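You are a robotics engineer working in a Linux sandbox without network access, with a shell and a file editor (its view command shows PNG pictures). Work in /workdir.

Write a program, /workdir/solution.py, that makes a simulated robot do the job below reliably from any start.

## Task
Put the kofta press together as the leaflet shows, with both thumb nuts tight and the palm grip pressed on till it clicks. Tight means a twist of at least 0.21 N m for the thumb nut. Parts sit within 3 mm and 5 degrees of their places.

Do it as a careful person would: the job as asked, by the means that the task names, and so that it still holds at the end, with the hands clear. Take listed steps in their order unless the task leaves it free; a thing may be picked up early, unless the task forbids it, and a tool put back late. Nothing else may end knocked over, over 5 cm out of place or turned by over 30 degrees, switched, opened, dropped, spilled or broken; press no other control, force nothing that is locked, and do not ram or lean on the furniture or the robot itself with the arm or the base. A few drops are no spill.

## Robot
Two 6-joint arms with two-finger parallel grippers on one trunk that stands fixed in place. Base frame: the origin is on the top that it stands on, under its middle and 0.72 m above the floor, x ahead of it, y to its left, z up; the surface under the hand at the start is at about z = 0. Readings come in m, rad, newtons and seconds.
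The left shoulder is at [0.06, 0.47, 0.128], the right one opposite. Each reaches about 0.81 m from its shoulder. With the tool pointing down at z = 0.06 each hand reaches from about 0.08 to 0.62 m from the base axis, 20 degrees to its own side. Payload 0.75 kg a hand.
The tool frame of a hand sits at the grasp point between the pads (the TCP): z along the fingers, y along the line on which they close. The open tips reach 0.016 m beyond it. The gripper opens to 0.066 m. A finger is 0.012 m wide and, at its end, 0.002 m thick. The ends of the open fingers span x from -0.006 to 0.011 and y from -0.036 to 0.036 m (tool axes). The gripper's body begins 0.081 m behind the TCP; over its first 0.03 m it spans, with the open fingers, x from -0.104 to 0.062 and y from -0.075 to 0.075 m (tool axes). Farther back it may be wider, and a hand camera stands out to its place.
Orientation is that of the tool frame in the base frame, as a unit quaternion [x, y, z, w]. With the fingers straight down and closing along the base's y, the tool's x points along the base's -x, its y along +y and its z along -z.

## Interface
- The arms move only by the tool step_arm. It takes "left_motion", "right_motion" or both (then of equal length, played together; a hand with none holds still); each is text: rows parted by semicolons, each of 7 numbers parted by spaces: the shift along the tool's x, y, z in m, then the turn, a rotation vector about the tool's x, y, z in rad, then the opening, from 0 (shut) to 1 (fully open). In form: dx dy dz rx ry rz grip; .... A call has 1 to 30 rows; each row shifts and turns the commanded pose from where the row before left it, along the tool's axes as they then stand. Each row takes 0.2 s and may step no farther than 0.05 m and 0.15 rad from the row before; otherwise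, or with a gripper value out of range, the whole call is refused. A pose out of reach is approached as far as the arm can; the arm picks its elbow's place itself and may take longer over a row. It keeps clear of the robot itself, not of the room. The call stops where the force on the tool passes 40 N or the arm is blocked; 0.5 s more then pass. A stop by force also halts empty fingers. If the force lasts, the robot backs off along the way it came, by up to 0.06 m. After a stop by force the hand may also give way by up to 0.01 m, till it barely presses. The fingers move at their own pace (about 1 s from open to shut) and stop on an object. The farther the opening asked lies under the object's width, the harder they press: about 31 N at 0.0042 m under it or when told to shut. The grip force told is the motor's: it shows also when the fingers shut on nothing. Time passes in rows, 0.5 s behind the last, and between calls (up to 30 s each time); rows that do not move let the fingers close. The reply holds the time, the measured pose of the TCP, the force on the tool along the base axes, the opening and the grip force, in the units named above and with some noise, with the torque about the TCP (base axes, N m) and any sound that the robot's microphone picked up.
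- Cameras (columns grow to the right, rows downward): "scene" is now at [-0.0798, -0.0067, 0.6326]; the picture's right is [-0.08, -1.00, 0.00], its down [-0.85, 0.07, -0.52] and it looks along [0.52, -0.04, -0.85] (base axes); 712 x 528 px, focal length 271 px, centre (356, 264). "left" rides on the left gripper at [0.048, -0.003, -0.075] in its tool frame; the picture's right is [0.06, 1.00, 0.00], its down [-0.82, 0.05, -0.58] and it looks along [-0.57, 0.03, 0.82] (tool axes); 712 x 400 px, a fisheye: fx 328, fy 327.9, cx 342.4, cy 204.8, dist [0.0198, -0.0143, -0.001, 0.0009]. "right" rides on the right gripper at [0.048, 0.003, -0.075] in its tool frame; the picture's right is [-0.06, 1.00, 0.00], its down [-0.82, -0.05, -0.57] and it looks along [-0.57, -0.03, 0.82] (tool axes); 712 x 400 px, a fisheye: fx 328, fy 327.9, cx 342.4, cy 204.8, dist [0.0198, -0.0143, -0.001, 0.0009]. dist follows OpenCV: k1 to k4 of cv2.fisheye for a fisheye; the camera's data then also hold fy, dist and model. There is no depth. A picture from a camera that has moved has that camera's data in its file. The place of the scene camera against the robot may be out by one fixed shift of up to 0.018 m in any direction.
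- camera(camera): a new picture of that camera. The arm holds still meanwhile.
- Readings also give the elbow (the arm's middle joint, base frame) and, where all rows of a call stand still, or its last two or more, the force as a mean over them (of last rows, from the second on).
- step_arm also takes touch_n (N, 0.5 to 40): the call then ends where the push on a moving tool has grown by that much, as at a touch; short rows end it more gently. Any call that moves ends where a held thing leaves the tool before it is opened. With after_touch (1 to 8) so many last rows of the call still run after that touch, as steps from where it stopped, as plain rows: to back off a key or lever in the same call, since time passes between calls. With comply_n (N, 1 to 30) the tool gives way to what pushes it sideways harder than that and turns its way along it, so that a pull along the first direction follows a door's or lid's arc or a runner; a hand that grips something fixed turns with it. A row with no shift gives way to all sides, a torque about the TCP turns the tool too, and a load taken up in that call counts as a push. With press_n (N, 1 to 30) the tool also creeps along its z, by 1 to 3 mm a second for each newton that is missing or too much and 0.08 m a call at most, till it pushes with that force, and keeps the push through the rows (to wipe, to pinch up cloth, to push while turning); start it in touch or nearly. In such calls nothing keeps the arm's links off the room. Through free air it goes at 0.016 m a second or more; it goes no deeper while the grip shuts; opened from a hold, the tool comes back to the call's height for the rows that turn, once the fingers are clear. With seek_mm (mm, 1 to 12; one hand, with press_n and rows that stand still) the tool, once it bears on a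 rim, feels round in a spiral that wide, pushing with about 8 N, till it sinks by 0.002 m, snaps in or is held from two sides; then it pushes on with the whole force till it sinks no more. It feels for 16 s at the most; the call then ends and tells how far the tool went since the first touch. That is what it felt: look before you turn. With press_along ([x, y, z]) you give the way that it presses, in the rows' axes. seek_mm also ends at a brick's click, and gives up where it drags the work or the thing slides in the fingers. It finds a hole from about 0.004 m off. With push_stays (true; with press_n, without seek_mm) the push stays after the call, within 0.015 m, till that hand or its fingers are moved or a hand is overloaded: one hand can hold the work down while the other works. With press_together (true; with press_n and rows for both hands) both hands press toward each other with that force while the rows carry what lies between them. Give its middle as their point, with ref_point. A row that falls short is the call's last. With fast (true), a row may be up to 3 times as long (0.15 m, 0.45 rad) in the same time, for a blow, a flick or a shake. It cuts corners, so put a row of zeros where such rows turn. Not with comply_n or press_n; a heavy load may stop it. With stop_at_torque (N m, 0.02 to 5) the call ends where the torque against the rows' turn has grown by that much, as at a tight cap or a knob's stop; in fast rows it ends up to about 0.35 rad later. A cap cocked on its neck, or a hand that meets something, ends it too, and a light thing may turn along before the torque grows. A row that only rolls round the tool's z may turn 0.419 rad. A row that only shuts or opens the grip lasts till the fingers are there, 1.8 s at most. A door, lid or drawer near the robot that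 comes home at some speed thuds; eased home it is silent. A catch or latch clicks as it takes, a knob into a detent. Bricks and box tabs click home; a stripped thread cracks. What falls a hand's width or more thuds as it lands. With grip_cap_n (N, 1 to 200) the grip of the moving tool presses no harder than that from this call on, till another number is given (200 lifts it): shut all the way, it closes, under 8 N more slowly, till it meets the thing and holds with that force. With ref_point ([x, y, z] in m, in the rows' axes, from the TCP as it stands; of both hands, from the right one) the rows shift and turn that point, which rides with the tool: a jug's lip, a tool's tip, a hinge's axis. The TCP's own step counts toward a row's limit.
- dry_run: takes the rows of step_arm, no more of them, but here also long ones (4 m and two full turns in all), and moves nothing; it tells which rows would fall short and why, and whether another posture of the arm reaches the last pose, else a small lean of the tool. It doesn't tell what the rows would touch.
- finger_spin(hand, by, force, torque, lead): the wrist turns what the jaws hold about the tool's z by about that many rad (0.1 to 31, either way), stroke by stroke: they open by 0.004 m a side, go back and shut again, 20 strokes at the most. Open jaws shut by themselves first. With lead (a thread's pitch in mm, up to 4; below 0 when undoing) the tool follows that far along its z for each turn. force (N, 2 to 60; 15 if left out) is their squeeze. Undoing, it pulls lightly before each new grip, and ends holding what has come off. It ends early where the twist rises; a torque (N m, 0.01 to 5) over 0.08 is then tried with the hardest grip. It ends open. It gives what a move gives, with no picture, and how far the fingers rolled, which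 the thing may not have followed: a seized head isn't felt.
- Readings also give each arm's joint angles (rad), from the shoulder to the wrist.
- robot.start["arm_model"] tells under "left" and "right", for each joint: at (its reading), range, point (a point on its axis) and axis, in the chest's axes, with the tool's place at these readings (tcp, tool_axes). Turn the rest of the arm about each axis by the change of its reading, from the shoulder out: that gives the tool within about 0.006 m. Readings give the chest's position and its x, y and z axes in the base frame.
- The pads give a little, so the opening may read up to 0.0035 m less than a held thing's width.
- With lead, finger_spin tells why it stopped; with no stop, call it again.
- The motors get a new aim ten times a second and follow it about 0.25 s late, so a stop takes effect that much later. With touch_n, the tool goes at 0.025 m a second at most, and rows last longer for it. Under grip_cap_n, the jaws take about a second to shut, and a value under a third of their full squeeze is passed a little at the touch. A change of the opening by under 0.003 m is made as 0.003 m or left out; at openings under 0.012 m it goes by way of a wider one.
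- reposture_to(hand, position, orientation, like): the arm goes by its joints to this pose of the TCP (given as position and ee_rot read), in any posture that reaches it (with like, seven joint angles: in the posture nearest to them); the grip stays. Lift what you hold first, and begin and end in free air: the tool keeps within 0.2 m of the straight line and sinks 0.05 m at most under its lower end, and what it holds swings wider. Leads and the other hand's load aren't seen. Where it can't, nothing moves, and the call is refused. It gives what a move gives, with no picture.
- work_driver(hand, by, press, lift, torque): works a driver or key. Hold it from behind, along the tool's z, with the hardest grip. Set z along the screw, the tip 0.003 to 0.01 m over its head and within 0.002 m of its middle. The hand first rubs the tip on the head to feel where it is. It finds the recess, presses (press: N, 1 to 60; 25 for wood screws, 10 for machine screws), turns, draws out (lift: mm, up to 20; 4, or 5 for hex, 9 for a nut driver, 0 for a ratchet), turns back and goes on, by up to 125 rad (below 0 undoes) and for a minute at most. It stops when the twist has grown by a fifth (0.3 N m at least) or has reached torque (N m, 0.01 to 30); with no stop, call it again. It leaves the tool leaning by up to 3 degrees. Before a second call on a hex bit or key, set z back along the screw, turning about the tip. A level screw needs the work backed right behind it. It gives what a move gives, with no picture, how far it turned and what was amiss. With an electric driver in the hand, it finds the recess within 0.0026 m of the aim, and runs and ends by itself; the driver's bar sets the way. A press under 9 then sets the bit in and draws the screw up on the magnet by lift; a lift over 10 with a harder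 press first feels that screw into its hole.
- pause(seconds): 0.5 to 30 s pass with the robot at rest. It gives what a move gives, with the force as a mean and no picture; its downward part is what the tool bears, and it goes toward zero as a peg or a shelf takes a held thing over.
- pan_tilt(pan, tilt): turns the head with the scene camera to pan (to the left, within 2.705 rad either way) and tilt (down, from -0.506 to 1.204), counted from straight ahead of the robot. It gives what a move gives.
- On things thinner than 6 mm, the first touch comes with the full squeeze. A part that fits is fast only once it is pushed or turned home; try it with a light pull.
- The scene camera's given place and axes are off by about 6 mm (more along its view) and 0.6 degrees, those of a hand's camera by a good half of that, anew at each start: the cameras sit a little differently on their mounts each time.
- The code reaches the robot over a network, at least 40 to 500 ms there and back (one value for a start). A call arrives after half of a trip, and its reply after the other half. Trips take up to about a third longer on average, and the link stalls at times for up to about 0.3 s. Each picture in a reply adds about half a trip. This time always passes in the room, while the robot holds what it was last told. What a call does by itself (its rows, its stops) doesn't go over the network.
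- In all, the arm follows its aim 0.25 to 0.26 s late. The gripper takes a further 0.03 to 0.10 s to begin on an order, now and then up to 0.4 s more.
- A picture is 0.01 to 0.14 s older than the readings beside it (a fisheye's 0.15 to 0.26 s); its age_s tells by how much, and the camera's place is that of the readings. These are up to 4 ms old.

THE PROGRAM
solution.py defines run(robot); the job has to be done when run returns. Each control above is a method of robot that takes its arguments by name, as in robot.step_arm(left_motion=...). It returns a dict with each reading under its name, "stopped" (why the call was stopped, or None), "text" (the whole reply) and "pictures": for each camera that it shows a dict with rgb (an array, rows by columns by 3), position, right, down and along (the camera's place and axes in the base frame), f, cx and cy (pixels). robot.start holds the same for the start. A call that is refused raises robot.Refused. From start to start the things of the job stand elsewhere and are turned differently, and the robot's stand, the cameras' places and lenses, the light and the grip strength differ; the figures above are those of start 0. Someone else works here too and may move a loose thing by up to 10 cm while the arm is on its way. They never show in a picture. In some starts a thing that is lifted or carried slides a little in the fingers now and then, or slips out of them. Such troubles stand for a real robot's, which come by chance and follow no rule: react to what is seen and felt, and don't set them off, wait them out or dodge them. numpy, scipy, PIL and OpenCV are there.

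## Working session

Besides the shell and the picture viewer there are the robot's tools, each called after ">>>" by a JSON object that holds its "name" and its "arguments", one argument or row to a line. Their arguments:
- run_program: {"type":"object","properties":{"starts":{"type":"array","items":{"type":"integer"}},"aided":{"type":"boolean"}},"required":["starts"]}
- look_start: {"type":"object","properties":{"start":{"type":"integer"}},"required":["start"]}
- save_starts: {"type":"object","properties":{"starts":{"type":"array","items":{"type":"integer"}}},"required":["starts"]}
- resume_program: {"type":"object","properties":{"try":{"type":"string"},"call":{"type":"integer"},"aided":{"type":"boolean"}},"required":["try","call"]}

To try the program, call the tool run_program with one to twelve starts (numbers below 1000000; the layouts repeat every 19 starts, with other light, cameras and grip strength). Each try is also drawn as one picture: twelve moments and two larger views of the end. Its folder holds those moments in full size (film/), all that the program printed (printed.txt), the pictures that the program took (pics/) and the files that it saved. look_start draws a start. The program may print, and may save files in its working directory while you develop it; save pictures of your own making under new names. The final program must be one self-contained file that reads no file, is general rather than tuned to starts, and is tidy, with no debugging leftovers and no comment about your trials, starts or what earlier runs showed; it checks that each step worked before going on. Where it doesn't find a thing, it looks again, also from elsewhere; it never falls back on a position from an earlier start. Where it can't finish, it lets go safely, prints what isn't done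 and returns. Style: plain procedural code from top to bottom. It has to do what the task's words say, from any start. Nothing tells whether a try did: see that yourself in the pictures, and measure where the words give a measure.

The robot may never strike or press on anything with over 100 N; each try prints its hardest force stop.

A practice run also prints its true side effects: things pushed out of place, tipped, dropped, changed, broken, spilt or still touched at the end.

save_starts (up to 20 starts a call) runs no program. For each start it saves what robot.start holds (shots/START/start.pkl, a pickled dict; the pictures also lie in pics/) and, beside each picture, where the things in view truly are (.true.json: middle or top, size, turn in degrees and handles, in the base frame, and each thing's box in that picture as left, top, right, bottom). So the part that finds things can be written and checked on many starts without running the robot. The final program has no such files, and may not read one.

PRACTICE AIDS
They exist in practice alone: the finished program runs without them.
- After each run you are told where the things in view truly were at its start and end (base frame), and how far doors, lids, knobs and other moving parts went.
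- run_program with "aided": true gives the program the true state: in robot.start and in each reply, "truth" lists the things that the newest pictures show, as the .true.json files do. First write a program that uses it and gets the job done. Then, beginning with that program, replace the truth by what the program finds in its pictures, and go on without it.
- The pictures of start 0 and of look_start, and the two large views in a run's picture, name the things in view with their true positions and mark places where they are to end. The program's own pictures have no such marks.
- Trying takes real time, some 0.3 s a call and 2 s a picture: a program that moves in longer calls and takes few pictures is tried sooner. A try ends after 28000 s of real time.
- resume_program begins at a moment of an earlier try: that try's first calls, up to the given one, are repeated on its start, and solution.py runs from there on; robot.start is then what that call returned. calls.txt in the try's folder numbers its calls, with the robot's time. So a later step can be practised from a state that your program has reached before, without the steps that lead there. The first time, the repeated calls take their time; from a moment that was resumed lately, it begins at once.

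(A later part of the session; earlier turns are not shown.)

```bash
cd /workdir && cat src/a_geometry.py src/b_shapes.py src/c_estimate.py src/e_motion.py
```

```text
"""Assembles the kofta press.

The program keeps one Gaussian estimate of the arms' errors, the cameras' mounts and the places of all
things, and sharpens it by fitting the things' edges in each picture. Every part is then picked, measured
in the hand, and set down along a path that was checked against that estimate.
"""
import itertools
import re
from types import SimpleNamespace

import cv2
import numpy as np
from scipy.spatial.transform import Rotation

MM = 0.001
DEG = np.pi / 180
UP = np.array([0.0, 0.0, 1.0])
SIDE = {"left": 1, "right": -1}
W = SimpleNamespace()  # all that is known about the robot and the table


class Trouble(Exception):
    """A step did not work out."""


# ---------------------------------------------------------------- poses (4 x 4 matrices)

def shift(x=0.0, y=0.0, z=0.0):
    T = np.eye(4)
    T[:3, 3] = x, y, z
    return T


def twist(v):
    """The pose with the shift v[:3] and the rotation vector v[3:]."""
    T = shift(*v[:3])
    T[:3, :3] = cv2.Rodrigues(np.array(v[3:], float))[0]
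    return T


def turn(axis, angle):
    i, j = {"x": (1, 2), "y": (2, 0), "z": (0, 1)}[axis]
    T = np.eye(4)
    T[i, i] = T[j, j] = np.cos(angle)
    T[j, i] = np.sin(angle)
    T[i, j] = -T[j, i]
    return T


def inverse(T):
    return np.linalg.inv(T)


def apply(T, points):
    return np.asarray(points, float) @ T[:3, :3].T + T[:3, 3]


def unit(v):
    return v / (np.linalg.norm(v, axis=-1, keepdims=True) + 1e-12)


def rotation_between(A, B):
    """The rotation vector, in the base frame, that turns pose A into pose B."""
    return Rotation.from_matrix(B[:3, :3] @ A[:3, :3].T).as_rotvec()


def moved(T, by, rotation=(0.0, 0.0, 0.0)):
    """T shifted, and turned about its own origin, along the axes of the base frame."""
    out = twist([0, 0, 0, *rotation]) @ T
    out[:3, 3] = T[:3, 3] + by
    return out


def blend(A, B, share):
    return moved(A, (B[:3, 3] - A[:3, 3]) * share, rotation_between(A, B) * share)


def heading(T):
    return np.arctan2(T[1, 0], T[0, 0])


def lean(T):
    return np.arccos(np.clip(T[2, 2], -1, 1))


def wrap(angle):
    return (angle + np.pi) % (2 * np.pi) - np.pi


def pointing(yaw, tilt=0.0):
    """A tool pointing down, its camera looking toward yaw, then tilted so that the fingers reach that way."""
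    return turn("z", yaw) @ turn("y", np.pi - tilt)


# ---------------------------------------------------------------- the things (sizes in mm)

ROD_X, ROD_TOP = 62 * MM, 193 * MM
ANY, RED = (0, 0, 0), (-0.8, 0.8, 0)  # how the colour changes across a piece's outline, going out


def lathe(profile, x=0.0, soft=(), sides=1.0):
    """A turned piece: (radius, height) corners, up the outside and down the inside.

    The corners numbered in soft show in a picture only where they are part of the outline. sides tells how much the
    straight outlines count there; those of polished steel are faint.
    """
    profile = np.array(profile, float) * MM
    low, high = profile[:, 1].min(), profile[:, 1].max()
    return SimpleNamespace(profile=profile, centre=np.array([x * MM, 0, (low + high) / 2]), edge=ANY,
                           half=np.array([profile[:, 0].max()] * 2 + [(high - low) / 2]), soft=soft, sides=sides)


def tube(outer, inner, low, high, **more):
    return lathe([(outer, low), (outer, high), (inner, high), (inner, low)], **more)


def block(length, width, low, high, x=0.0, edge=ANY, ends=True):
    return SimpleNamespace(profile=None, centre=np.array([x, 0, (low + high) / 2]) * MM, edge=edge, ends=ends,
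                           half=np.array([length, width, high - low]) * MM / 2, sides=1.0)


def bar(ring, bore):
    """The cradle and the yoke: a ring with two arms that end in eyes for the rods."""
    def eye(outer, inner, x):
        return lathe([(outer, 0), (outer, 8), (inner + 1.15, 8), (inner, 6.85), (inner, 0)], x, soft=(1, 2))

    reach = np.sqrt(ring ** 2 - 10.4 ** 2)
    return [eye(ring, bore, 0)] + [piece for s in (-1, 1) for piece in (
        eye(13, 4.6, s * ROD_X / MM), block(54.2 - reach, 20.8, 0, 8, x=s * (54.2 + reach) / 2, ends=False))]


SHAPES = {
    "base": [block(179.2, 109.2, 3.4, 15.4, edge=RED), lathe([(31, 16), (31, 22), (28, 22), (26, 16)], soft=(0, 3))] + [
        piece for s in (-1, 1) for piece in (
            tube(3.95, 0, 16, 175, x=s * ROD_X / MM, soft=(0, 1), sides=0.15),
            tube(3.85, 0, 175, 193, x=s * ROD_X / MM, soft=(0, 1), sides=2))],
    "cup": [lathe([(23, 0), (25, 1.7), (25, 20), (22.15, 20), (22.15, 3), (0, 3), (0, 0)], soft=(0, 1, 4))],
    "sleeve": [lathe([(9.9, 0), (9.9, 50), (5.7, 50), (4.6, 48.9), (4.6, 0)], soft=(1, 3))],
    "cradle": bar(31.5, 23.7),
    "nozzle": [lathe([(11.1, 0), (24.2, 25.6), (24.2, 28.1), (29.6, 28.1), (29.6, 44.1), (28.1, 44.1), (25.8, 38.7),
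                      (25.8, 32), (18.5, 32), (6, 0)], soft=(1, 2, 6, 7, 9))],
    "barrel": [tube(25.5, 23.7, 0, 80, sides=0.4)],
    "piston": [lathe([(21.2, 0), (22.7, 2.3), (22.7, 15.4), (0, 15.4), (0, 0)], soft=(0, 1)),
               tube(5, 0, 15.4, 120, soft=(0,), sides=0.3),
               lathe([(3.5, 120), (3.5, 128.8), (2.2, 132), (0, 132), (0, 120)], soft=(0, 1))],
    "guide": [lathe([(20.7, 0), (23, 2), (23, 7), (28, 7), (28, 17), (5.3, 17), (5.3, 0)], soft=(0, 1, 2, 3))],
    "yoke": bar(18, 5.45),
    "nut": [tube(15.15, 4, 4, 14)],
    "grip": [lathe([(9.7, 0), (17.6, 8.8), (19, 18.5), (15.5, 26), (0, 27), (0, 0)], soft=(0, 1, 2, 3))],
    "board": [block(239, 89.6, 0, 11.6), tube(33, 24.4, 12, 44, x=-70.8)],
    "rest": [block(9.6, 155.6, 0, 15.8, x=s * 43) for s in (-1, 1)] + [block(76, 39.6, 0, 5.7, ends=False)],
    "leaflet": [block(2, 420, 0, 282)],
}


def piece_edges(piece, eye, gap):
    """Points on the edges of a piece as seen from eye: tangents, outward ways, is outline, colour change, worth."""
    eye = eye - piece.centre * [1, 0, 0]
    lines = []

    def straight(a, b, out, outline):
        count = max(1, int(np.linalg.norm(b - a) / gap))
        points = a + (b - a) * ((np.arange(count) + 0.5) / count)[:, None]
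        lines.append((points, unit(b - a), out, outline, piece.sides))

    if piece.profile is None:
        axes, centre = np.eye(3), piece.centre * UP
        for along in range(3 if piece.ends else 1):
            i, j = (along + 1) % 3, (along + 2) % 3
            for a, b in itertools.product((-1, 1), repeat=2):
                middle = centre + piece.half * (a * axes[i] + b * axes[j])
                outline = a * (eye - middle)[i] * b * (eye - middle)[j] < 0
                straight(middle - piece.half * axes[along], middle + piece.half * axes[along],
                         a * axes[i] + b * axes[j], outline)
    else:
        corners = piece.profile
        sides = np.roll(corners, -1, 0) - corners
        normals = unit(sides[:, ::-1] * [1, -1])
        for k, (r, z) in enumerate(corners):
            if r > 0:
                angle = np.linspace(0, 2 * np.pi, max(10, int(2 * np.pi * r / gap)), endpoint=False)
                radial = np.stack([np.cos(angle), np.sin(angle), 0 * angle], 1)
                points = r * radial + z * UP
                a, b = (n[0] * radial + n[1] * UP for n in (normals[k - 1], normals[k]))
                outline = (a * (eye - points)).sum(1) * (b * (eye - points)).sum(1) < 0
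                shows = outline | (k not in piece.soft)
                lines.append((points[shows], np.cross(UP, radial[shows]), (a + b)[shows], outline[shows], 1.0))
            if sides[k, 1] > 0:
                cosine = (r + sides[k, 0] * (eye[2] - z) / sides[k, 1]) / (np.hypot(*eye[:2]) + 1e-9)
                for s in (-1, 1) if abs(cosine) < 1 else ():
                    angle = np.arctan2(eye[1], eye[0]) + s * np.arccos(cosine)
                    radial = np.array([np.cos(angle), np.sin(angle), 0])
                    start = r * radial + z * UP
                    straight(start, start + sides[k, 0] * radial + sides[k, 1] * UP, radial, True)
    points = np.vstack([line[0] for line in lines]) + piece.centre * [1, 0, 0]
    tangents, outward = (np.vstack([np.broadcast_to(line[i], line[0].shape) for line in lines]) for i in (1, 2))
    outline, worth = (np.concatenate([np.broadcast_to(line[i], len(line[0])) for line in lines]) for i in (3, 4))
    return points, tangents, outward, outline, np.outer(outline, piece.edge), worth * np.where(outline, 1, 0.4)


def piece_hides(piece, eye, points):
    """Which of the points a piece hides from the eye."""
    ray = eye - points
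    first = 0.6 * MM / np.linalg.norm(ray, axis=1)
    with np.errstate(divide="ignore", invalid="ignore"):
        if piece.profile is None:
            a, b = ((piece.centre + s * (piece.half - 0.1 * MM) - points) / ray for s in (-1, 1))
            return np.maximum(np.minimum(a, b).max(1), first) < np.minimum(np.maximum(a, b).min(1), 1)
        p = points - piece.centre * [1, 0, 0]
        hidden = np.zeros(len(points), bool)
        for (r0, z0), (r1, z1) in zip(piece.profile, np.roll(piece.profile, -1, 0)):
            if z0 == z1:
                t = (z0 - p[:, 2]) / ray[:, 2]
                r = np.hypot(*(p[:, :2] + t[:, None] * ray[:, :2]).T)
                hidden |= (t > first) & (t < 1) & (r > min(r0, r1)) & (r < max(r0, r1) - 0.1 * MM)
            elif r0 + r1 > 0:
                slope = (r1 - r0) / (z1 - z0)
                r, dr = r0 - np.sign(z1 - z0) * 0.1 * MM + slope * (p[:, 2] - z0), slope * ray[:, 2]
                a = (ray[:, :2] ** 2).sum(1) - dr ** 2
                b = (ray[:, :2] * p[:, :2]).sum(1) - r * dr
                root = np.sqrt(b * b - a * ((p[:, :2] ** 2).sum(1) - r ** 2))
                for t in ((-b - root) / a, (-b + root) / a):
                    z = p[:, 2] + t * ray[:, 2]
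                    hidden |= (t > first) & (t < 1) & (z > min(z0, z1)) & (z < max(z0, z1))
    return hidden


def piece_distance(piece, points):
    """How far the points lie from the solid block or cylinder round a piece (below 0: inside)."""
    d = np.abs(points - piece.centre)
    if piece.profile is None:
        d -= piece.half
    else:
        d = np.stack([np.hypot(d[..., 0], d[..., 1]), d[..., 2]], -1) - piece.half[1:]
    return np.linalg.norm(np.maximum(d, 0), axis=-1) + np.minimum(d.max(-1), 0)


# ---------------------------------------------------------------- the arms

UPPER_ARM = np.array([0.05955, 0.0, 0.3])
FOREARM, HAND, FULL_OPENING = 0.3, 0.2, 0.0661
EASY_RANGE = np.array([[-2.9, 2.9], [-1.68, 1.09], [0.5, 2.7], [-2.9, 2.9], [0.25, 2.06], [-2.9, 2.9]])


def shoulder(hand):
    return np.array([0.06, 0.47 * SIDE[hand], 0.128])


def links(hand, q):
    """The poses of the elbow, the wrist and the tool at the joint angles q."""
    s = -SIDE[hand]
    elbow = shift(*shoulder(hand)) @ turn("z", s * q[0]) @ turn("y", q[1]) @ shift(*UPPER_ARM)
    wrist = elbow @ turn("y", q[2] - np.pi / 2) @ shift(FOREARM) @ turn("x", s * q[3])
    return elbow, wrist, wrist @ turn("y", q[4]) @ turn("x", s * q[5]) @ shift(HAND) @ turn("y", np.pi / 2)


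def joints(hand, T):
    """The joint angles that give the tool pose T, or that stretch the arm toward it."""
    wrist = T[:3, 3] - HAND * T[:3, 2] - shoulder(hand)
    upper = np.linalg.norm(UPPER_ARM)
    d = min(max(np.linalg.norm(wrist), 0.02), upper + FOREARM - 1e-9)
    yaw = np.arctan2(wrist[1], wrist[0])
    rise = np.arctan2(wrist[2], np.hypot(*wrist[:2])) + np.arccos((upper ** 2 + d ** 2 - FOREARM ** 2) / (2 * upper * d))
    pitch = np.pi - np.arccos((upper ** 2 + FOREARM ** 2 - d ** 2) / (2 * upper * FOREARM)) - rise
    q1 = np.arctan2(UPPER_ARM[2], UPPER_ARM[0]) - rise
    M = (turn("z", yaw) @ turn("y", pitch)).T @ T @ turn("y", -np.pi / 2)
    s = -SIDE[hand]
    return np.array([s * yaw, q1, pitch - q1 + np.pi / 2, s * np.arctan2(M[1, 0], -M[2, 0]),
                     np.arccos(np.clip(M[0, 0], -1, 1)), s * np.arctan2(M[0, 1], M[0, 2])])


def nominal_mount(hand):
    s = SIDE[hand]
    along = unit(np.array([-0.5735, 0.0345 * s, 0.8185]))
    down = unit(np.cross(along, [0.06 * s, 0.998, 0]))
    T = shift(0.048, -0.003 * s, -0.0745)
    T[:3, :3] = np.stack([np.cross(down, along), down, along], 1)
    return T


# ---------------------------------------------------------------- the estimate

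ARM_SPREAD = np.r_[[0.025, 0.015, 0.015, 0.05, 0.05, 0.07], [6 * MM] * 3, 0.006, 0.006, 0.01, 0.01]
MOUNT_SPREAD = np.r_[[3 * MM] * 3, [0.25 * DEG] * 3]
WOBBLE_SPREAD = np.r_[[0.8 * MM] * 3, [0.15 * DEG] * 3]


def new_unknown(name, spread):
    """Starts the named errors afresh at zero, with the given spread."""
    if name not in W.slot:
        W.slot[name] = np.arange(len(spread)) + len(W.x)
        W.x, W.P = np.pad(W.x, (0, len(spread))), np.pad(W.P, (0, len(spread)))
    i = W.slot[name]
    W.x[i], W.P[i], W.P[:, i] = 0, 0, 0
    W.P[i, i] = np.square(spread)


def index_of(unknowns):
    return np.unique(np.concatenate([W.slot[name] for name in unknowns]))


def loosen(name, spread):
    i = W.slot[name]
    W.P[i, i] += np.square(spread)


def true_tool(hand, q, x):
    """Where the tool truly is while the motors read q: offsets in the joints, sag, and a local wobble."""
    e = x[W.slot[hand]]
    elbow, wrist, tool = links(hand, q)
    outward = elbow[:3, 1][[1, 0]] * [1, -1]
    levers = [(tool[:2, 3] - point[:2]) @ outward / 0.4 for point in (shoulder(hand), elbow[:3, 3])]
    droop = np.cross(tool[:3, 2], -UP)
    sag = np.r_[0, levers, droop @ wrist[:3, 0], droop @ wrist[:3, 1], 0] * np.r_[0, e[9:], 0]
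    wobble = x[W.slot[hand + " wobble"]]
    return moved(links(hand, q + e[:6] + sag)[2], e[6:9] + wobble[:3], wobble[3:])


def tool_pose(hand):
    return true_tool(hand, joints(hand, W.arm[hand].read), W.x)


def as_read(hand, T):
    """The pose that the motors have to read for the tool to be truly at T."""
    guess = T
    for _ in range(4):
        q = joints(hand, guess)
        true = true_tool(hand, q, W.x)
        guess = moved(links(hand, q)[2], T[:3, 3] - true[:3, 3], rotation_between(true, T))
    return guess


def put(name, T, spread, holder=None, pivot=0.0):
    """Notes that a thing is at T: in the base frame, in a hand, or on another thing.

    Its spread counts at the height pivot on its axis.
    """
    W.things[name] = SimpleNamespace(kind=name.split()[0], anchor=T, holder=holder)
    new_unknown(name, np.zeros(6))
    lever = np.eye(6)
    lever[:3, 3:] = np.cross(np.eye(3), -pivot * T[:3, 2]).T
    W.P[np.ix_(W.slot[name], W.slot[name])] = lever @ np.diag(np.square(spread)) @ lever.T


def spread_of(across, height, tip, spin):
    """A spread of poses, from millimetres and degrees."""
    return np.array([across * MM, across * MM, height * MM, tip * DEG, tip * DEG, spin * DEG])


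def local_pose(name, x):
    error = x[W.slot[name]]
    return moved(W.things[name].anchor, error[:3], error[3:6])


def pose_of(name, x=None):
    x = W.x if x is None else x
    holder = W.things[name].holder
    if holder in SIDE:
        return true_tool(holder, joints(holder, W.arm[holder].read), x) @ local_pose(name, x)
    return pose_of(holder, x) @ local_pose(name, x) if holder else local_pose(name, x)


def unknowns_of(name):
    """The names of all errors that bear on the pose of a thing, a hand or a camera."""
    if name in SIDE:
        return [name, name + " wobble", name + " mount"]
    holder = W.things[name].holder if name in W.things else None
    return [name] + (unknowns_of(holder) if holder else [])


# ---------------------------------------------------------------- moving

FRICTION = np.array([2.5, 10.5, 5, 2, 2.5, 2.5]) / 1000  # how far each joint trails its aim, in rad


def start_estimate():
    W.x, W.P, W.slot, W.things = np.zeros(0), np.zeros((0, 0)), {}, {}
    W.unknown_height = ROD_TOP  # how high the things that haven't been made out yet may stand
    new_unknown("scene", np.r_[[12 * MM] * 3, [0.7 * DEG] * 3])
    for hand in SIDE:
        new_unknown(hand, ARM_SPREAD)
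        new_unknown(hand + " wobble", WOBBLE_SPREAD)
        new_unknown(hand + " mount", MOUNT_SPREAD)


def begin(robot):
    W.robot, W.clicked = robot, False
    W.arm = {hand: SimpleNamespace(read=None, bias=np.zeros(3), trim=np.zeros(6), grip=FULL_OPENING, held=None)
             for hand in SIDE}
    start_estimate()
    note(robot.start)
    for hand, arm in W.arm.items():
        arm.aim, arm.goal = arm.read, joints(hand, arm.read)


def note(reply):
    """Takes in the readings of a reply. An arm's wobble is forgotten bit by bit as it moves."""
    for hand, arm in W.arm.items():
        read = shift(*(reply[hand + "_position"] - arm.bias))
        read[:3, :3] = Rotation.from_quat(reply[hand + "_ee_rot"]).as_matrix()
        if arm.read is not None:
            way = np.linalg.norm(read[:3, 3] - arm.read[:3, 3]) + 0.15 * np.linalg.norm(rotation_between(arm.read, read))
            keep, i = np.exp(-way / 0.25), W.slot[hand + " wobble"]
            W.x[i] *= keep
            W.P[i] *= keep
            W.P[:, i] *= keep
            loosen(hand + " wobble", WOBBLE_SPREAD * np.sqrt(1 - keep ** 2))
        arm.read, arm.opening = read, reply[hand + "_grip_width"]
        arm.force, arm.squeeze = np.array(reply[hand + "_force"]), reply[hand + "_grasp_force"]
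        arm.twist = reply[hand + "_torque"][2]
    W.clicked |= bool(re.search("heard:.*(snap|click)", reply["text"]))
    return reply


def send(hand, aims, pace=0.035, swing=0.13, rest=1, **options):
    """Leads the aim of a hand through the given poses, then lets it rest. Returns why it was stopped, or None."""
    arm, poses = W.arm[hand], []
    for start, aim in zip([arm.aim] + aims, aims):
        spin = rotation_between(start, aim)
        way = max(np.linalg.norm(aim[:3, 3] - start[:3, 3]) / pace, np.linalg.norm(spin) / swing)
        count = max(1, int(np.ceil(way)))
        poses += [blend(start, aim, (k + 1) / count) for k in range(count)]
    poses += (poses[-1:] or [arm.aim]) * rest
    for first in range(0, len(poses), 30):
        rows = []
        for pose in poses[first:first + 30]:
            step = inverse(arm.aim) @ pose
            row = [*step[:3, 3], *rotation_between(np.eye(4), step), min(1.0, arm.grip / FULL_OPENING)]
            rows.append(" ".join(f"{value:.6f}" for value in row))
            arm.aim = pose
        reply = note(W.robot.step_arm(**{hand + "_motion": "; ".join(rows)}, **options))
        if reply["stopped"]:
            arm.aim, arm.goal = arm.read, joints(hand, arm.read)
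            return reply["stopped"]
    return None


def set_grip(hand, opening, squeeze=200):
    W.arm[hand].grip = opening
    send(hand, [], rest=2, grip_cap_n=squeeze)


def roll(hand, angle, swing=0.35, **options):
    """Rolls the tool about its own axis, clockwise as the wrist sees it."""
    return send(hand, [W.arm[hand].aim @ turn("z", angle * k / 3) for k in (1, 2, 3)], swing=swing, **options)


def miss_of(hand, goal):
    """The shift and turn that the tool lacks to be at goal."""
    T = tool_pose(hand)
    return np.r_[goal[:3, 3] - T[:3, 3], rotation_between(T, goal)]


def steer(hand, goal, pace=0.01, learn=0.45, **options):
    """Moves the tool straight to a true pose and returns the miss.

    Each joint is aimed past its goal by its friction, and by a trim that is learnt from the misses in free air.
    """
    arm = W.arm[hand]
    start, end = arm.goal if not learn else joints(hand, arm.read), joints(hand, as_read(hand, goal))
    lead = arm.trim + FRICTION * np.clip((end - start) / 0.002, -1, 1)
    first = blend(links(hand, start + lead)[2], links(hand, end + lead)[2], 0.1)
    is_long = np.linalg.norm(first[:3, 3] - links(hand, end + lead)[2][:3, 3]) > pace
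    stopped = send(hand, [first] * int(is_long) + [links(hand, end + lead)[2]], pace, **options)
    if stopped:
        raise Trouble(f"the {hand} arm was stopped: {stopped}")
    arm.goal = end
    arm.trim = (arm.trim + learn * (end - joints(hand, arm.read)).clip(-0.012, 0.012)).clip(-0.03, 0.03)
    return miss_of(hand, goal)


def relax(hand):
    """Aims the arm at where it is, so that it presses on nothing."""
    arm = W.arm[hand]
    arm.goal = joints(hand, arm.read)
    send(hand, [links(hand, arm.goal + arm.trim)[2]], rest=0)
```

```bash
cd /workdir && cat src/d_vision.py src/i_locate.py; cat dev.py; cat lg.sh sh.py
```

```text
# ---------------------------------------------------------------- pictures

FINGER_EDGES = np.array([[(-21.24, 5.58, -40), (-0.93, -0.05, 16)], [(-0.93, -0.05, 16), (8.91, -0.05, 16)],
                         [(8.91, 2.2, 16), (18.23, 21.53, -30)]]) * MM


def picture(camera):
    return make_view(camera, W.robot.camera(camera=camera)["pictures"][camera])


def make_view(camera, shot):
    reported = np.eye(4)
    reported[:3] = np.stack([shot[key] for key in ("right", "down", "along", "position")], 1)
    image = cv2.GaussianBlur(shot["rgb"].astype(np.float32), (0, 0), 0.7)
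    grey = image.mean(2)
    gain = 100 / (cv2.GaussianBlur(grey, (0, 0), 5)[..., None] + 30)
    vivid = 2 * image - grey[..., None]  # shadows change the brightness, outlines change the hue too
    view = SimpleNamespace(
        camera=camera, reported=reported, image=image, dist=shot.get("dist"),
        focal=np.array([shot["f"], shot.get("fy", shot["f"])]), centre=np.array([shot["cx"], shot["cy"]]),
        slopes=[cv2.Sobel(vivid, cv2.CV_32F, *way, scale=1 / 8) * gain for way in ((1, 0), (0, 1))])
    lit = cv2.morphologyEx((image.max(2) > 8).astype(np.uint8), cv2.MORPH_CLOSE, np.ones((25, 25)))
    view.lit = view.free = cv2.erode(lit, np.ones((9, 9)), borderValue=0)
    if camera in SIDE:
        arm, read = W.arm[camera], reported @ inverse(nominal_mount(camera))
        arm.bias += 0.3 * (arm.read[:3, 3] - read[:3, 3]).clip(-2 * MM, 2 * MM)
        arm.read = read
    mask_robot(view)
    if camera in SIDE:
        mask_fingers(view)
    return view


def mount_pose(hand, x):
    error = x[W.slot[hand + " mount"]]
    return moved(nominal_mount(hand), error[:3], error[3:])


def eye_pose(view, x):
    if view.camera == "scene":
        error = x[W.slot["scene"]]
        return moved(view.reported, error[:3], error[3:])
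    return true_tool(view.camera, joints(view.camera, W.arm[view.camera].read), x) @ mount_pose(view.camera, x)


def bend(view, angle):
    return 1 + sum(k * angle ** (2 * i + 2) for i, k in enumerate(view.dist))


def project(view, points):
    """The pixels of points that are given in the camera's frame."""
    if view.dist is None:
        scale = 1 / np.maximum(points[..., 2], 0.01)
    else:
        off_axis = np.hypot(points[..., 0], points[..., 1]) + 1e-12
        angle = np.minimum(np.arctan2(off_axis, points[..., 2]), 1.5)
        scale = angle * bend(view, angle) / off_axis
    return points[..., :2] * scale[..., None] * view.focal + view.centre


def look_up(layer, pixels):
    """The values of a picture's layer at pixels, 0 outside it."""
    u, v = np.moveaxis(np.rint(pixels).astype(int), -1, 0)
    return layer[v.clip(0, layer.shape[0] - 1), u.clip(0, layer.shape[1] - 1)] * (
        (u >= 0) & (v >= 0) & (u < layer.shape[1]) & (v < layer.shape[0]))


def finger_edges(hand, side):
    return (FINGER_EDGES + [0, W.arm[hand].opening / 2, 0]) * [1, side, 1]


def mask_robot(view):
    """Blanks out the head's pole, the arms' feet, and the arms that don't carry the camera."""
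    balls = [POLE_BALLS] + [carried(FOOT_BALLS, shift(*shoulder(hand)[:2])) for hand in SIDE]
    for hand in SIDE.keys() - {view.camera}:
        q = joints(hand, tool_pose(hand))
        upper_arm = np.c_[np.linspace(shoulder(hand), links(hand, q)[0][:3, 3], 8), np.full(8, 0.045)]
        balls += [upper_arm, arm_balls(hand, q, hand_balls(W.arm[hand].opening)) + [0, 0, 0, 10 * MM]]
    balls = carried(np.vstack(balls), inverse(eye_pose(view, W.x)))
    around = np.array([(np.cos(angle), np.sin(angle), 0) for angle in np.arange(12) * np.pi / 6])
    for *centre, radius in balls[balls[:, 2] > 0.1]:
        ray = unit(np.array(centre))
        cv2.fillConvexPoly(view.lit, np.rint(project(view, centre + radius * unit(np.cross(around, ray)))).astype(int), 0)


def mask_fingers(view):
    cover = np.zeros_like(view.lit)
    to_eye = inverse(mount_pose(view.camera, W.x))
    for side in (-1, 1):
        edges = finger_edges(view.camera, side)
        edges[0, 0] += 0.35 * (edges[0, 0] - edges[0, 1])
        outline = project(view, apply(to_eye, np.vstack([np.linspace(a, b, 8) for a, b in edges])))
        far = view.centre[0] + 500 * side
        outline = np.vstack([outline, (far, outline[-1, 1] - 40), (far, 600), (outline[0, 0], 600)])
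        cv2.fillPoly(cover, [np.rint(outline).astype(np.int32)], 1)
    view.free = view.lit & ~cv2.dilate(cover, np.ones((9, 9)))


def hidden(eye, points, things):
    """Which of the points are hidden from the eye by the things (pose, pieces)."""
    out = np.zeros(len(points), bool)
    rays = unit(points - eye)
    for T, pieces in things:
        to_thing = inverse(T)
        for piece in pieces:
            centre = apply(T, piece.centre) - eye
            near = ~out & (centre @ centre - (rays @ centre) ** 2 < piece.half @ piece.half)
            if near.any():
                out[near] = piece_hides(piece, apply(to_thing, eye), apply(to_thing, points[near]))
    return out


def solids(without=()):
    """The poses and pieces of all things but the named ones."""
    return [(pose_of(name), SHAPES[thing.kind]) for name, thing in W.things.items() if name not in without]


def thing_edges(view, kind, T, others=()):
    """The edges of a thing at T that the camera sees, as piece_edges gives them."""
    E = eye_pose(view, W.x)
    eye = apply(inverse(T), E[:3, 3])
    parts = [piece_edges(piece, eye, min(4 * MM, 4 * np.linalg.norm(eye - piece.centre) / view.focal[0]))
             for piece in SHAPES[kind]]
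    edges = [np.concatenate(column) for column in zip(*parts)]
    seen = look_up(view.free, project(view, apply(inverse(E) @ T, edges[0]))) > 0
    for piece in SHAPES[kind]:
        seen[seen] = ~piece_hides(piece, eye, edges[0][seen])
    seen[seen] = ~hidden(E[:3, 3], apply(T, edges[0][seen]), others)
    return [column[seen] for column in edges]


def project_edges(view, M, edges):
    """Pixels, outward normals and pixel shifts per shift and turn, of the edges of a thing at M before the camera."""
    points = apply(M, edges[0])
    pixels = project(view, points)
    slope = np.stack([project(view, points + 1e-6 * axis) - pixels for axis in np.eye(3)], -1) / 1e-6
    tangent, outward = (np.einsum("nij,nj->ni", slope, edges[i] @ M[:3, :3].T) for i in (1, 2))
    normals = unit(tangent[:, ::-1] * [1, -1])
    normals[(normals * outward).sum(1) < 0] *= -1
    return pixels, normals, np.concatenate([slope, np.cross((points - M[:3, 3])[:, None], slope)], -1)


def edge_strength(gx, gy, normal, colour):
    """How much the colour changes across a line rather than along it: in the given way, or in any."""
    across, along = gx * normal[..., :1] + gy * normal[..., 1:], gy * normal[..., :1] - gx * normal[..., 1:]
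    plain = np.sqrt((across ** 2).sum(-1)) - np.sqrt((along ** 2).sum(-1))
    return np.where(colour.any(-1), (across * colour).sum(-1) - np.abs((along * colour).sum(-1)), plain).clip(0)


def saturate(strength):
    return strength ** 2 / (strength ** 2 + 16)


def match_edges(view, pixels, normals, colours, reach):
    """For each edge point the way along its normal to the likeliest edge in the picture, and a weight."""
    steps = np.arange(-2.5 * np.max(reach) - 1, 2.5 * np.max(reach) + 1.1, 0.5)
    spots = (pixels[:, None] + steps[:, None] * normals[:, None]).astype(np.float32)
    gx, gy = (cv2.remap(layer, spots, None, cv2.INTER_CUBIC) for layer in view.slopes)
    strength = edge_strength(gx, gy, normals[:, None], colours[:, None])
    before, here, after = strength[:, :-2], strength[:, 1:-1], strength[:, 2:]
    offset = steps[1:-1] + 0.25 * (after - before) / np.maximum(2 * here - before - after, 1e-6)
    weight = saturate(here) * (here > before) * (here >= after)
    nearness = np.exp(-0.5 * (steps[1:-1] / np.reshape(reach, (-1, 1))) ** 2)
    best = np.arange(len(pixels)), (weight * here ** 0.3 * nearness).argmax(1)
    return np.where(weight[best] > 0, offset[best], 0), weight[best]


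def coarse_search(view, M, edges, spread):
    """The shift and turn of M, within the covariance spread, that lays the most edges on those of the picture."""
    edges = [column[::1 + len(column) // 160] for column in edges]
    pixels, normals, slope = project_edges(view, M, edges)
    values, vectors = np.linalg.eigh(spread)
    root = vectors * np.sqrt(values.clip(0))
    _, effect, modes = np.linalg.svd(np.einsum("ni,nij->nj", normals, slope) @ root, full_matrices=False)
    effect, modes = effect[:3] / np.sqrt(len(pixels)), modes[:3] @ root.T
    step = max(1.0, effect[0] / 6)
    grid = np.array(list(itertools.product(*(
        np.arange(-int(3.5 * e / step), int(3.5 * e / step) + 1) * step / max(e, 1e-9) for e in effect))))
    grid = grid[(grid ** 2).sum(1) < 13]
    bins = np.rint(np.arctan2(normals[:, 1], normals[:, 0]) / (np.pi / 8)) % np.where(edges[4].any(1), 16, 8)
    keys, groups = np.unique(np.c_[bins, edges[4]], axis=0, return_inverse=True)
    score = np.zeros(len(grid))
    for k, key in enumerate(keys):
        chosen = groups.ravel() == k
        spots = pixels[chosen, None] + np.einsum("nij,gj->ngi", slope[chosen], grid @ modes)
        low = (spots.min((0, 1)).astype(int) - 6).clip(0, np.array(view.lit.shape[::-1]) - 2)
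        high = np.maximum(spots.max((0, 1)).astype(int) + 7, low + 2)
        gx, gy = (layer[low[1]:high[1], low[0]:high[0]] for layer in view.slopes)
        normal = np.array([np.cos(key[0] * np.pi / 8), np.sin(key[0] * np.pi / 8)])
        layer = saturate(0.6 * edge_strength(gx, gy, normal, key[1:]))
        score += edges[5][chosen] @ look_up(cv2.dilate(layer, np.ones((2 * int(step / 1.5) + 1,) * 2)), spots - low)
    return grid[np.argmax(score / edges[5].sum() - 0.008 * (grid ** 2).sum(1))] @ modes, step


def linearise(relative, x, index):
    """A pose that depends on the unknowns, and how it shifts and turns with them."""
    M, slope = relative(x), np.zeros((6, len(x)))
    for i in index:
        nudged = x.copy()
        nudged[i] += 1e-6
        N = relative(nudged)
        spin = N[:3, :3] @ M[:3, :3].T
        slope[:, i] = np.r_[N[:3, 3] - M[:3, 3], spin[2, 1], spin[0, 2], spin[1, 0]] / 1e-6
    return M, slope


def fit(view, unknowns, relative, find_edges, need):
    """Sharpens the estimate by laying edges on the picture, if the share need of them is found there.

    relative(x) is the pose before the camera of what has the edges. Returns the share found, None if out of sight.
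    """
    index, prior, edges = index_of(unknowns), W.x, find_edges()
    if len(edges[0]) < 20:
        return None
    M, G = linearise(relative, prior, index)
    spread = G @ W.P @ G.T + 1e-14 * np.eye(6)
    jump, step = coarse_search(view, M, edges, spread)
    W.x, share = prior + W.P @ G.T @ np.linalg.solve(spread, jump), 0.0
    left = np.zeros((6, 6))
    for least in ([3 * step, 2 * step, 1.5 + step / 2] if step > 1.2 else []) + [2.5, 1.8, 1.2]:
        M, G = linearise(relative, W.x, index)
        edges = find_edges()
        if len(edges[0]) < 20:
            share = 0.0
            break
        pixels, normals, slope = project_edges(view, M, edges)
        J = np.c_[np.einsum("ni,nij->nj", normals, slope), edges[3]]  # the last unknown swells the outline
        reach = np.sqrt(least ** 2 + (4 * (J[:, :6] @ left * J[:, :6]).sum(1)).clip(0, 16))
        offset, weight = match_edges(view, pixels, normals, edges[4], reach)
        start, miss = G @ (W.x - prior), offset
        for _ in range(3):
            trust = edges[5] * weight / (1 + (miss / (0.6 * reach)) ** 2) ** 2 / max(1, edges[5].sum() / 30) / 0.5 ** 2
            H, b = J.T @ (J * trust[:, None]), J.T @ (trust * offset)
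            swell = H[6] / (H[6, 6] + 1 / 0.3 ** 2)
            swelling = b[6] / (H[6, 6] + 1 / 0.3 ** 2)
            H, b = (H - np.outer(H[6], swell))[:6, :6], (b - swell * b[6])[:6]
            gain = W.P @ G.T @ inverse(np.eye(6) + H @ G @ W.P @ G.T)
            W.x = prior + gain @ (b + H @ start)
            change = G @ (W.x - prior) - start
            miss = offset - J @ np.r_[change, swelling - swell[:6] @ change]
        left = spread - G @ gain @ H @ spread
        share = np.average(weight * (np.abs(miss) < 1.3), weights=edges[5])
    if share < need:
        W.x = prior
    else:
        W.P = W.P - gain @ H @ G @ W.P
        W.P = (W.P + W.P.T) / 2
    return share


def fit_thing(view, name, need=0.45):
    others = solids([name])
    return fit(view, unknowns_of(view.camera) + unknowns_of(name),
               lambda x: inverse(eye_pose(view, x)) @ pose_of(name, x),
               lambda: thing_edges(view, W.things[name].kind, pose_of(name), others), need)


def tie_to(view, name):
    """Lets a thing that was just made out share the errors of the camera that saw it."""
    T = pose_of(name)
    seen = inverse(eye_pose(view, W.x)) @ T

    def on_its_floor(x):
        eye = eye_pose(view, x)
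        way, ray = (eye @ seen - T)[:3, 3], (eye @ seen - eye)[:3, 3]
        return moved(T, way - ray * way[2] / ray[2], rotation_between(T, eye @ seen) * UP)

    sharing = np.eye(len(W.x))
    sharing[W.slot[name]] += linearise(on_its_floor, W.x, index_of(unknowns_of(view.camera)))[1]
    W.P = sharing @ W.P @ sharing.T


def best_fit(view, name, guesses, need=0.45):
    """Fits a thing from each guess and keeps the best fit, if it is good enough. Returns its share of edges found.

    A guess is a handicap, and the arguments of put or else a spread that is added to that of the present estimate.
    """
    before = W.x, W.P, W.things, W.slot
    best = -np.inf, 0.0, before
    for handicap, guess in guesses:
        if best[0] < 0.85 - handicap:
            W.x, W.P, W.things, W.slot = (part.copy() for part in before)
            if isinstance(guess, tuple):
                put(name, *guess)
                if W.things[name].holder is None:
                    tie_to(view, name)
            else:
                loosen(name, guess)
            share = fit_thing(view, name, need) or 0.0
            if share - handicap > max(best[0], need):
                best = share - handicap, share, (W.x, W.P, W.things, W.slot)
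    W.x, W.P, W.things, W.slot = best[2]
    return best[1]


def fit_near_things(view):
    """Fits those things that are large in the picture."""
    eye = eye_pose(view, W.x)[:3, 3]
    sizes = {name: SHAPES[thing.kind][0].half.max() / np.linalg.norm(pose_of(name)[:3, 3] - eye)
             for name, thing in W.things.items() if name not in ("base", "leaflet")}
    for name in sorted(sizes, key=sizes.get, reverse=True):
        if sizes[name] > 0.06:
            fit_thing(view, name, 0.62)


def fit_fingers(view):
    """Measures how the camera sits on the hand."""
    hand, parts = view.camera, []
    for side in (-1, 1):
        for (a, b), count, out in zip(finger_edges(hand, side), (40, 8, 40), ((0, -1, 0), (0, -1, 0), (1, 0, 0))):
            for share in np.linspace(0.15, 0.85, count):
                parts.append((a + share * (b - a), unit(b - a), np.multiply(out, [1, side, 1]), True, (0, 1, 0), 1.0))
    edges = [np.array(column) for column in zip(*parts)]
    share = fit(view, [hand + " mount"], lambda x: inverse(mount_pose(hand, x)), lambda: edges, 0.7)
    mask_fingers(view)
    return share >= 0.7




# ---------------------------------------------------------------- keeping track of things

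VIEWS = [(yaw, tilt) for yaw in (0, 40, -40, 80, -80) for tilt in (0, 20, 40, -15)]
SWEEP = [(0.35, 0), (0.15, 0.2), (0.15, -0.2), (0.35, 0.35), (0.35, -0.35), (0.58, 0), (0.58, 0.35), (0.58, -0.35),
         (0.3, 0.58), (0.3, -0.58)]


def scene_view():
    for hand in SIDE:
        park(hand)
    return picture("scene")


def close_view(point, name, skip=0):
    """A picture of a point from close by. Each skip gives another viewpoint."""
    hands = sorted(SIDE, key=lambda hand: abs(distance_from(hand, point) - 0.4))
    first = 4 * skip % len(VIEWS)
    viewpoints = hands, point, (0.22, 0.28, 0.34), VIEWS[first:] + VIEWS[:first]
    return visit(*viewpoints, [name]) or visit(*viewpoints, W.things)


def fit_base(view):
    """Fits the base, which may have been pushed. Returns its share of edges found."""
    in_view = look_up(view.lit, project(view, apply(inverse(eye_pose(view, W.x)), centre_of("base"))))
    return best_fit(view, "base", [(0.0, 0 * SHIFTED)] + [(0.1, SHIFTED), (0.22, 7 * SHIFTED)] * int(in_view))


def review(view, names):
    """Finds again those of the things that are lost or have left their places. Returns whether one is missing."""
    for name in names:
        if name not in W.things or (W.things[name].holder is None and is_gone(view, name)):
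            if not find(view, name):
                W.things.pop(name, None)
    return any(name not in W.things for name in names)


def review_table():
    view = scene_view()
    if fit_base(view) < 0.55:
        former = heading(pose_of("base"))
        find(view, "base")
        if abs(wrap(heading(pose_of("base")) - former)) > np.pi / 2:
            W.things["base"].anchor = W.things["base"].anchor @ turn("z", np.pi)
    if "leaflet" not in W.things or is_gone(view, "leaflet"):
        find_leaflet(view)
    review(view, NAMES[1:])


def locate_base():
    for skip in range(3):
        view = close_view(pose_of("base")[:3, 3] + UP * 0.1, "base", skip)
        if view and fit_base(view) > 0.55:
            return view
        review_table()
    raise Trouble("the base can't be made out")


def find_on_base(view, name, highest=0.2, need=0.6):
    """Looks for a part at its place in the press, and on the way down to it. Returns the share of its edges found."""
    return best_fit(view, name, [
        (0.06 * (height > 0), (moved(place.pose, UP * height), spread_of(1.5, 3, 2, 1), "base", middle_of(name.split()[0])[2]))
        for place in places_on_base(name)[::len(YAWS)]
        for height in np.arange(0, min(highest, place.entries[0]) + 5 * MM, 9 * MM)], need)


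def sweep_for(name):
    """Looks over the table with the hands' cameras, for a part that the head doesn't see."""
    for x, y in SWEEP:
        view = close_view(np.array([x, y, 0.06]), name)
        if view and find(view, name) > 0.55:
            return
        W.things.pop(name, None)


def locate(name):
    """Makes sure from close by of how a part lies, and that the things round it are still there."""
    for attempt in range(4):
        if name not in W.things:
            sweep_for(name) if attempt == 2 else review_table()
        point = centre_of(name) if name in W.things else None
        view = None if point is None else close_view(point, name, attempt)
        if view:
            fit_base(view)
            on_base = W.things[name].holder == "base"
            share = find_on_base(view, name) if on_base else find(view, name, around(view, point, 0.13))
            if share > 0.55 or (share and attempt == 3):
                near = [other for other in NAMES[1:] if other in W.things and np.linalg.norm(centre_of(other) - point) < 0.22]
                if review(view, [other for other in near if other != name]):
                    review_table()
                return
            if attempt or not share:
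                del W.things[name]
    raise Trouble(f"the {name} can't be found")


# ================================================================ dev harness (not part of the solution)
import pickle, time, traceback, os
KIND={'press base':'base','drip cup':'cup','leg sleeve':'sleeve','ring cradle':'cradle','brass nozzle':'nozzle','steel barrel':'barrel','piston':'piston','barrel guide':'guide','yoke bar':'yoke','thumb nut':'nut','palm grip':'grip','wooden rest':'rest','drying board':'board','leaflet':'leaflet'}
D=SimpleNamespace(lines=[],n=0,calls=0,truth=None,depth=0,t0=time.time(),view=None,fits=[],shots=[],cpu=time.process_time())
np.set_printoptions(precision=1,suppress=True,linewidth=200)
def log(*a):
    flush_view()
    D.lines.append(f"{D.calls:4d} "+' '*D.depth+' '.join(str(x) for x in a))
def m6(v): return np.r_[np.asarray(v[:3])/MM,np.asarray(v[3:])/DEG]
def flush_view():
    if D.view is None: return
    v,D.view=D.view,None
    D.lines.append(f"{D.calls:4d} "+' '*D.depth+f"pic {D.n} {v.camera} "+' '.join(D.fits))
    im=v.image.clip(0,255).astype(np.uint8)[:,:,::-1].copy()
    for n in v.tried:
        if n not in W.things: continue
        T=pose_of(n); e=thing_edges(v,W.things[n].kind,T,solids([n]))
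        if len(e[0])==0: continue
        px,nr,_=project_edges(v,inverse(eye_pose(v,W.x))@T,e); off,w=match_edges(v,px,nr,e[4],1.2)
        for p,o,ww in zip(px,off,w): cv2.circle(im,tuple(int(round(c*16)) for c in p),10,(255,255,0) if ww>0.5 and abs(o)<1.2 else (255,0,255),-1,cv2.LINE_AA,4)
    cv2.putText(im,str(D.n),(5,15),0,0.5,(0,255,255)); cv2.imwrite(f'o{D.n:03d}.jpg',im)
class Spy:
    def __init__(s,r): s.r=r; s.start=r.start; s.Refused=r.Refused; D.truth=r.start.get('truth')
    def __getattr__(s,k):
        def f(**a):
            flush_view()
            r=getattr(s.r,k)(**a); D.calls+=1
            if k=='camera':
                D.n+=1; D.truth=r.get('truth')
                D.shots.append(dict(n=D.n,camera=a['camera'],pic={q:(cv2.imencode('.png',z)[1] if q=='rgb' else z) for q,z in r['pictures'][a['camera']].items()},truth=D.truth,state=state()))
            else:
                extra=[l for l in r['text'].split('\n') if not l.startswith(('clock','left_','right_','chest','head','left joints','right joints'))]
                if extra or r['stopped']: log('>>',k,extra)
            return r
        return f
def state():
    import copy
    return copy.deepcopy({k:(v.astype(np.float64) if k=='P' else v) for k,v in vars(W).items() if k not in('robot','reply')})
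def vs_truth(n):
    if not D.truth: return ''
    k=W.things[n].kind; T=pose_of(n)
    ts=[t for t in D.truth if KIND.get(t['name'])==k]
    if not ts: return ''
    c=apply(T,[0,0,HALF[k]*MM]); t=min(ts,key=lambda t:np.linalg.norm(c-t['centre']))
    return ' e%s t%.0f/%s'%(str(np.rint((c-t['centre'])/MM).astype(int)).replace('  ',' '),lean(T)/DEG,t['tilt'])
HALF=dict(base=96.5,cup=10,sleeve=25,cradle=4,nozzle=22,barrel=40,piston=66,guide=8.5,yoke=4,nut=7,grip=13.5,rest=8,board=22,leaflet=132)
def wrap_fn(name,before=None,after=None):
    if name not in globals(): return
    f=globals()[name]
    def g(*a,**k):
        if before: log(before(*a,**k)); D.depth+=1
        try: r=f(*a,**k)
        except Trouble as e:
            if before: log('TROUBLE',e)
            raise
        finally:
            if before: D.depth-=1
        if after:
            t=after(r,*a,**k)
            if t: log(t)
        return r
    globals()[name]=g
def _pic(r,*a,**k): D.view=r; r.tried=[]; D.fits=[]
def _fit(r,v,n,*a,**k):
    if r is not None and D.view is v:
        v.tried.append(n); D.fits.append(f"{n}:{r:.2f}"+vs_truth(n)+(' L'+str(m6(W.x[W.slot[n]])) if W.things[n].holder else '')+';')
def ang(T): return f"tilt {np.degrees(np.arccos(-T[2,2])):.0f}"
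def _best(r,v,n,gs,*a,**k):
    D.inside=False
    if D.view is v and gs:
        if n in W.things and (r or n!='base'): _fit(r,v,n)
        elif n not in W.things: D.fits.append(n+':none;')
_bf=best_fit
def best_fit(*a,**k):
    D.inside=True
    return _bf(*a,**k)
D.inside=False
wrap_fn('picture',after=_pic); wrap_fn('fit_thing',after=lambda *a,**k:None if D.inside else _fit(*a,**k)); wrap_fn('best_fit',after=_best)
wrap_fn('tighten',after=lambda r,n:f"tight {n} {r}")
wrap_fn('roll',after=lambda r,h,a,**k:f"roll {a:.2f} twist {W.arm[h].twist} {bool(r)}")
wrap_fn('send',after=lambda r,h,a,*x,**k:f"twist {W.arm[h].twist} F {W.arm[h].force} {W.arm[h].opening/MM:.1f}" if k.get('rest')==3 else '')
wrap_fn('plan_tow',after=lambda r:f"TOW {r[0]} {len(r[1])} {r[2]} {r[4]}")
wrap_fn('steer',after=lambda r,h,g,*a,**k:f"steer z={g[2,3]/MM:.1f} miss {m6(r)} trim {np.rint(W.arm[h].trim/MM).astype(int)} F {np.rint(W.arm[h].force).astype(int)}")
wrap_fn('set_grip',after=lambda r,h,o,**k:f"grip {o/MM:.0f} -> {W.arm[h].opening/MM:.1f} {W.arm[h].squeeze}N")
wrap_fn('travel',after=lambda r,h,g,**k:f"travel {h} {g[:3,3]/MM} {ang(g)} miss {m6(miss_of(h,g))[:3]}")
wrap_fn('pick',before=lambda h,n,hold,*a:f"PICK {n} {h} {ang(hold)} q={joints(h,pose_of(n)@hold)} cpu {time.process_time()-D.cpu:.0f} real {time.time()-D.t0:.0f}")
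for _n in ('set_down','survey','calibrate','drag','tighten','run_down','press_home','recover','assemble','put_aside','locate','review_table','sweep_for','locate_base','lower','let_go','hand_over'):
    wrap_fn(_n,before=(lambda n:lambda *a,**k:n.upper()+' '+' '.join(x for x in a if isinstance(x,str)))(_n))
_run=run
def run(robot):
    try: _run(Spy(robot))
    except Exception: log(traceback.format_exc()); print(traceback.format_exc()[-90:])
    finally:
        log('END cpu',time.process_time()-D.cpu,'real',time.time()-D.t0)
        print('cpu',round(time.process_time()-D.cpu)); open('log.txt','w').write('\n'.join(D.lines)+'\n'); pickle.dump(D.shots,open('shots.pkl','wb'))
#!/bin/bash
# lg.sh run [from-pattern] [lines] [grep-v]
f=$(ls -d /workdir/runs/$1*|head -1)/log.txt
sed -n "/${2:-.}/,\$p" $f | grep -Ev "${4:-XXXX}" | grep -Ev '^ *(File|~|\^|try:|raise)' | sed 's/  */ /g; s/\[ /[/g; s/ \]/]/g; s/ t0\/0//g' | cut -c1-${5:-200} | head -${3:-60}
"""sh.py run n1 n2 ... : sheet of overlay pictures (turned upright)"""
import sys,glob,cv2,vis
d=glob.glob(f'/workdir/runs/{sys.argv[1]}*')[0]
ns=[a for a in sys.argv[2:] if a.isdigit()]
ims=[cv2.imread(f'{d}/o{int(n):03d}.jpg') for n in ns]
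if 'c' in sys.argv: ims=[i[:330,170:520] for i in ims]
vis.grid(ims,min(len(ims),4 if 'c' in sys.argv else 2),'/workdir/v/a.png')
```

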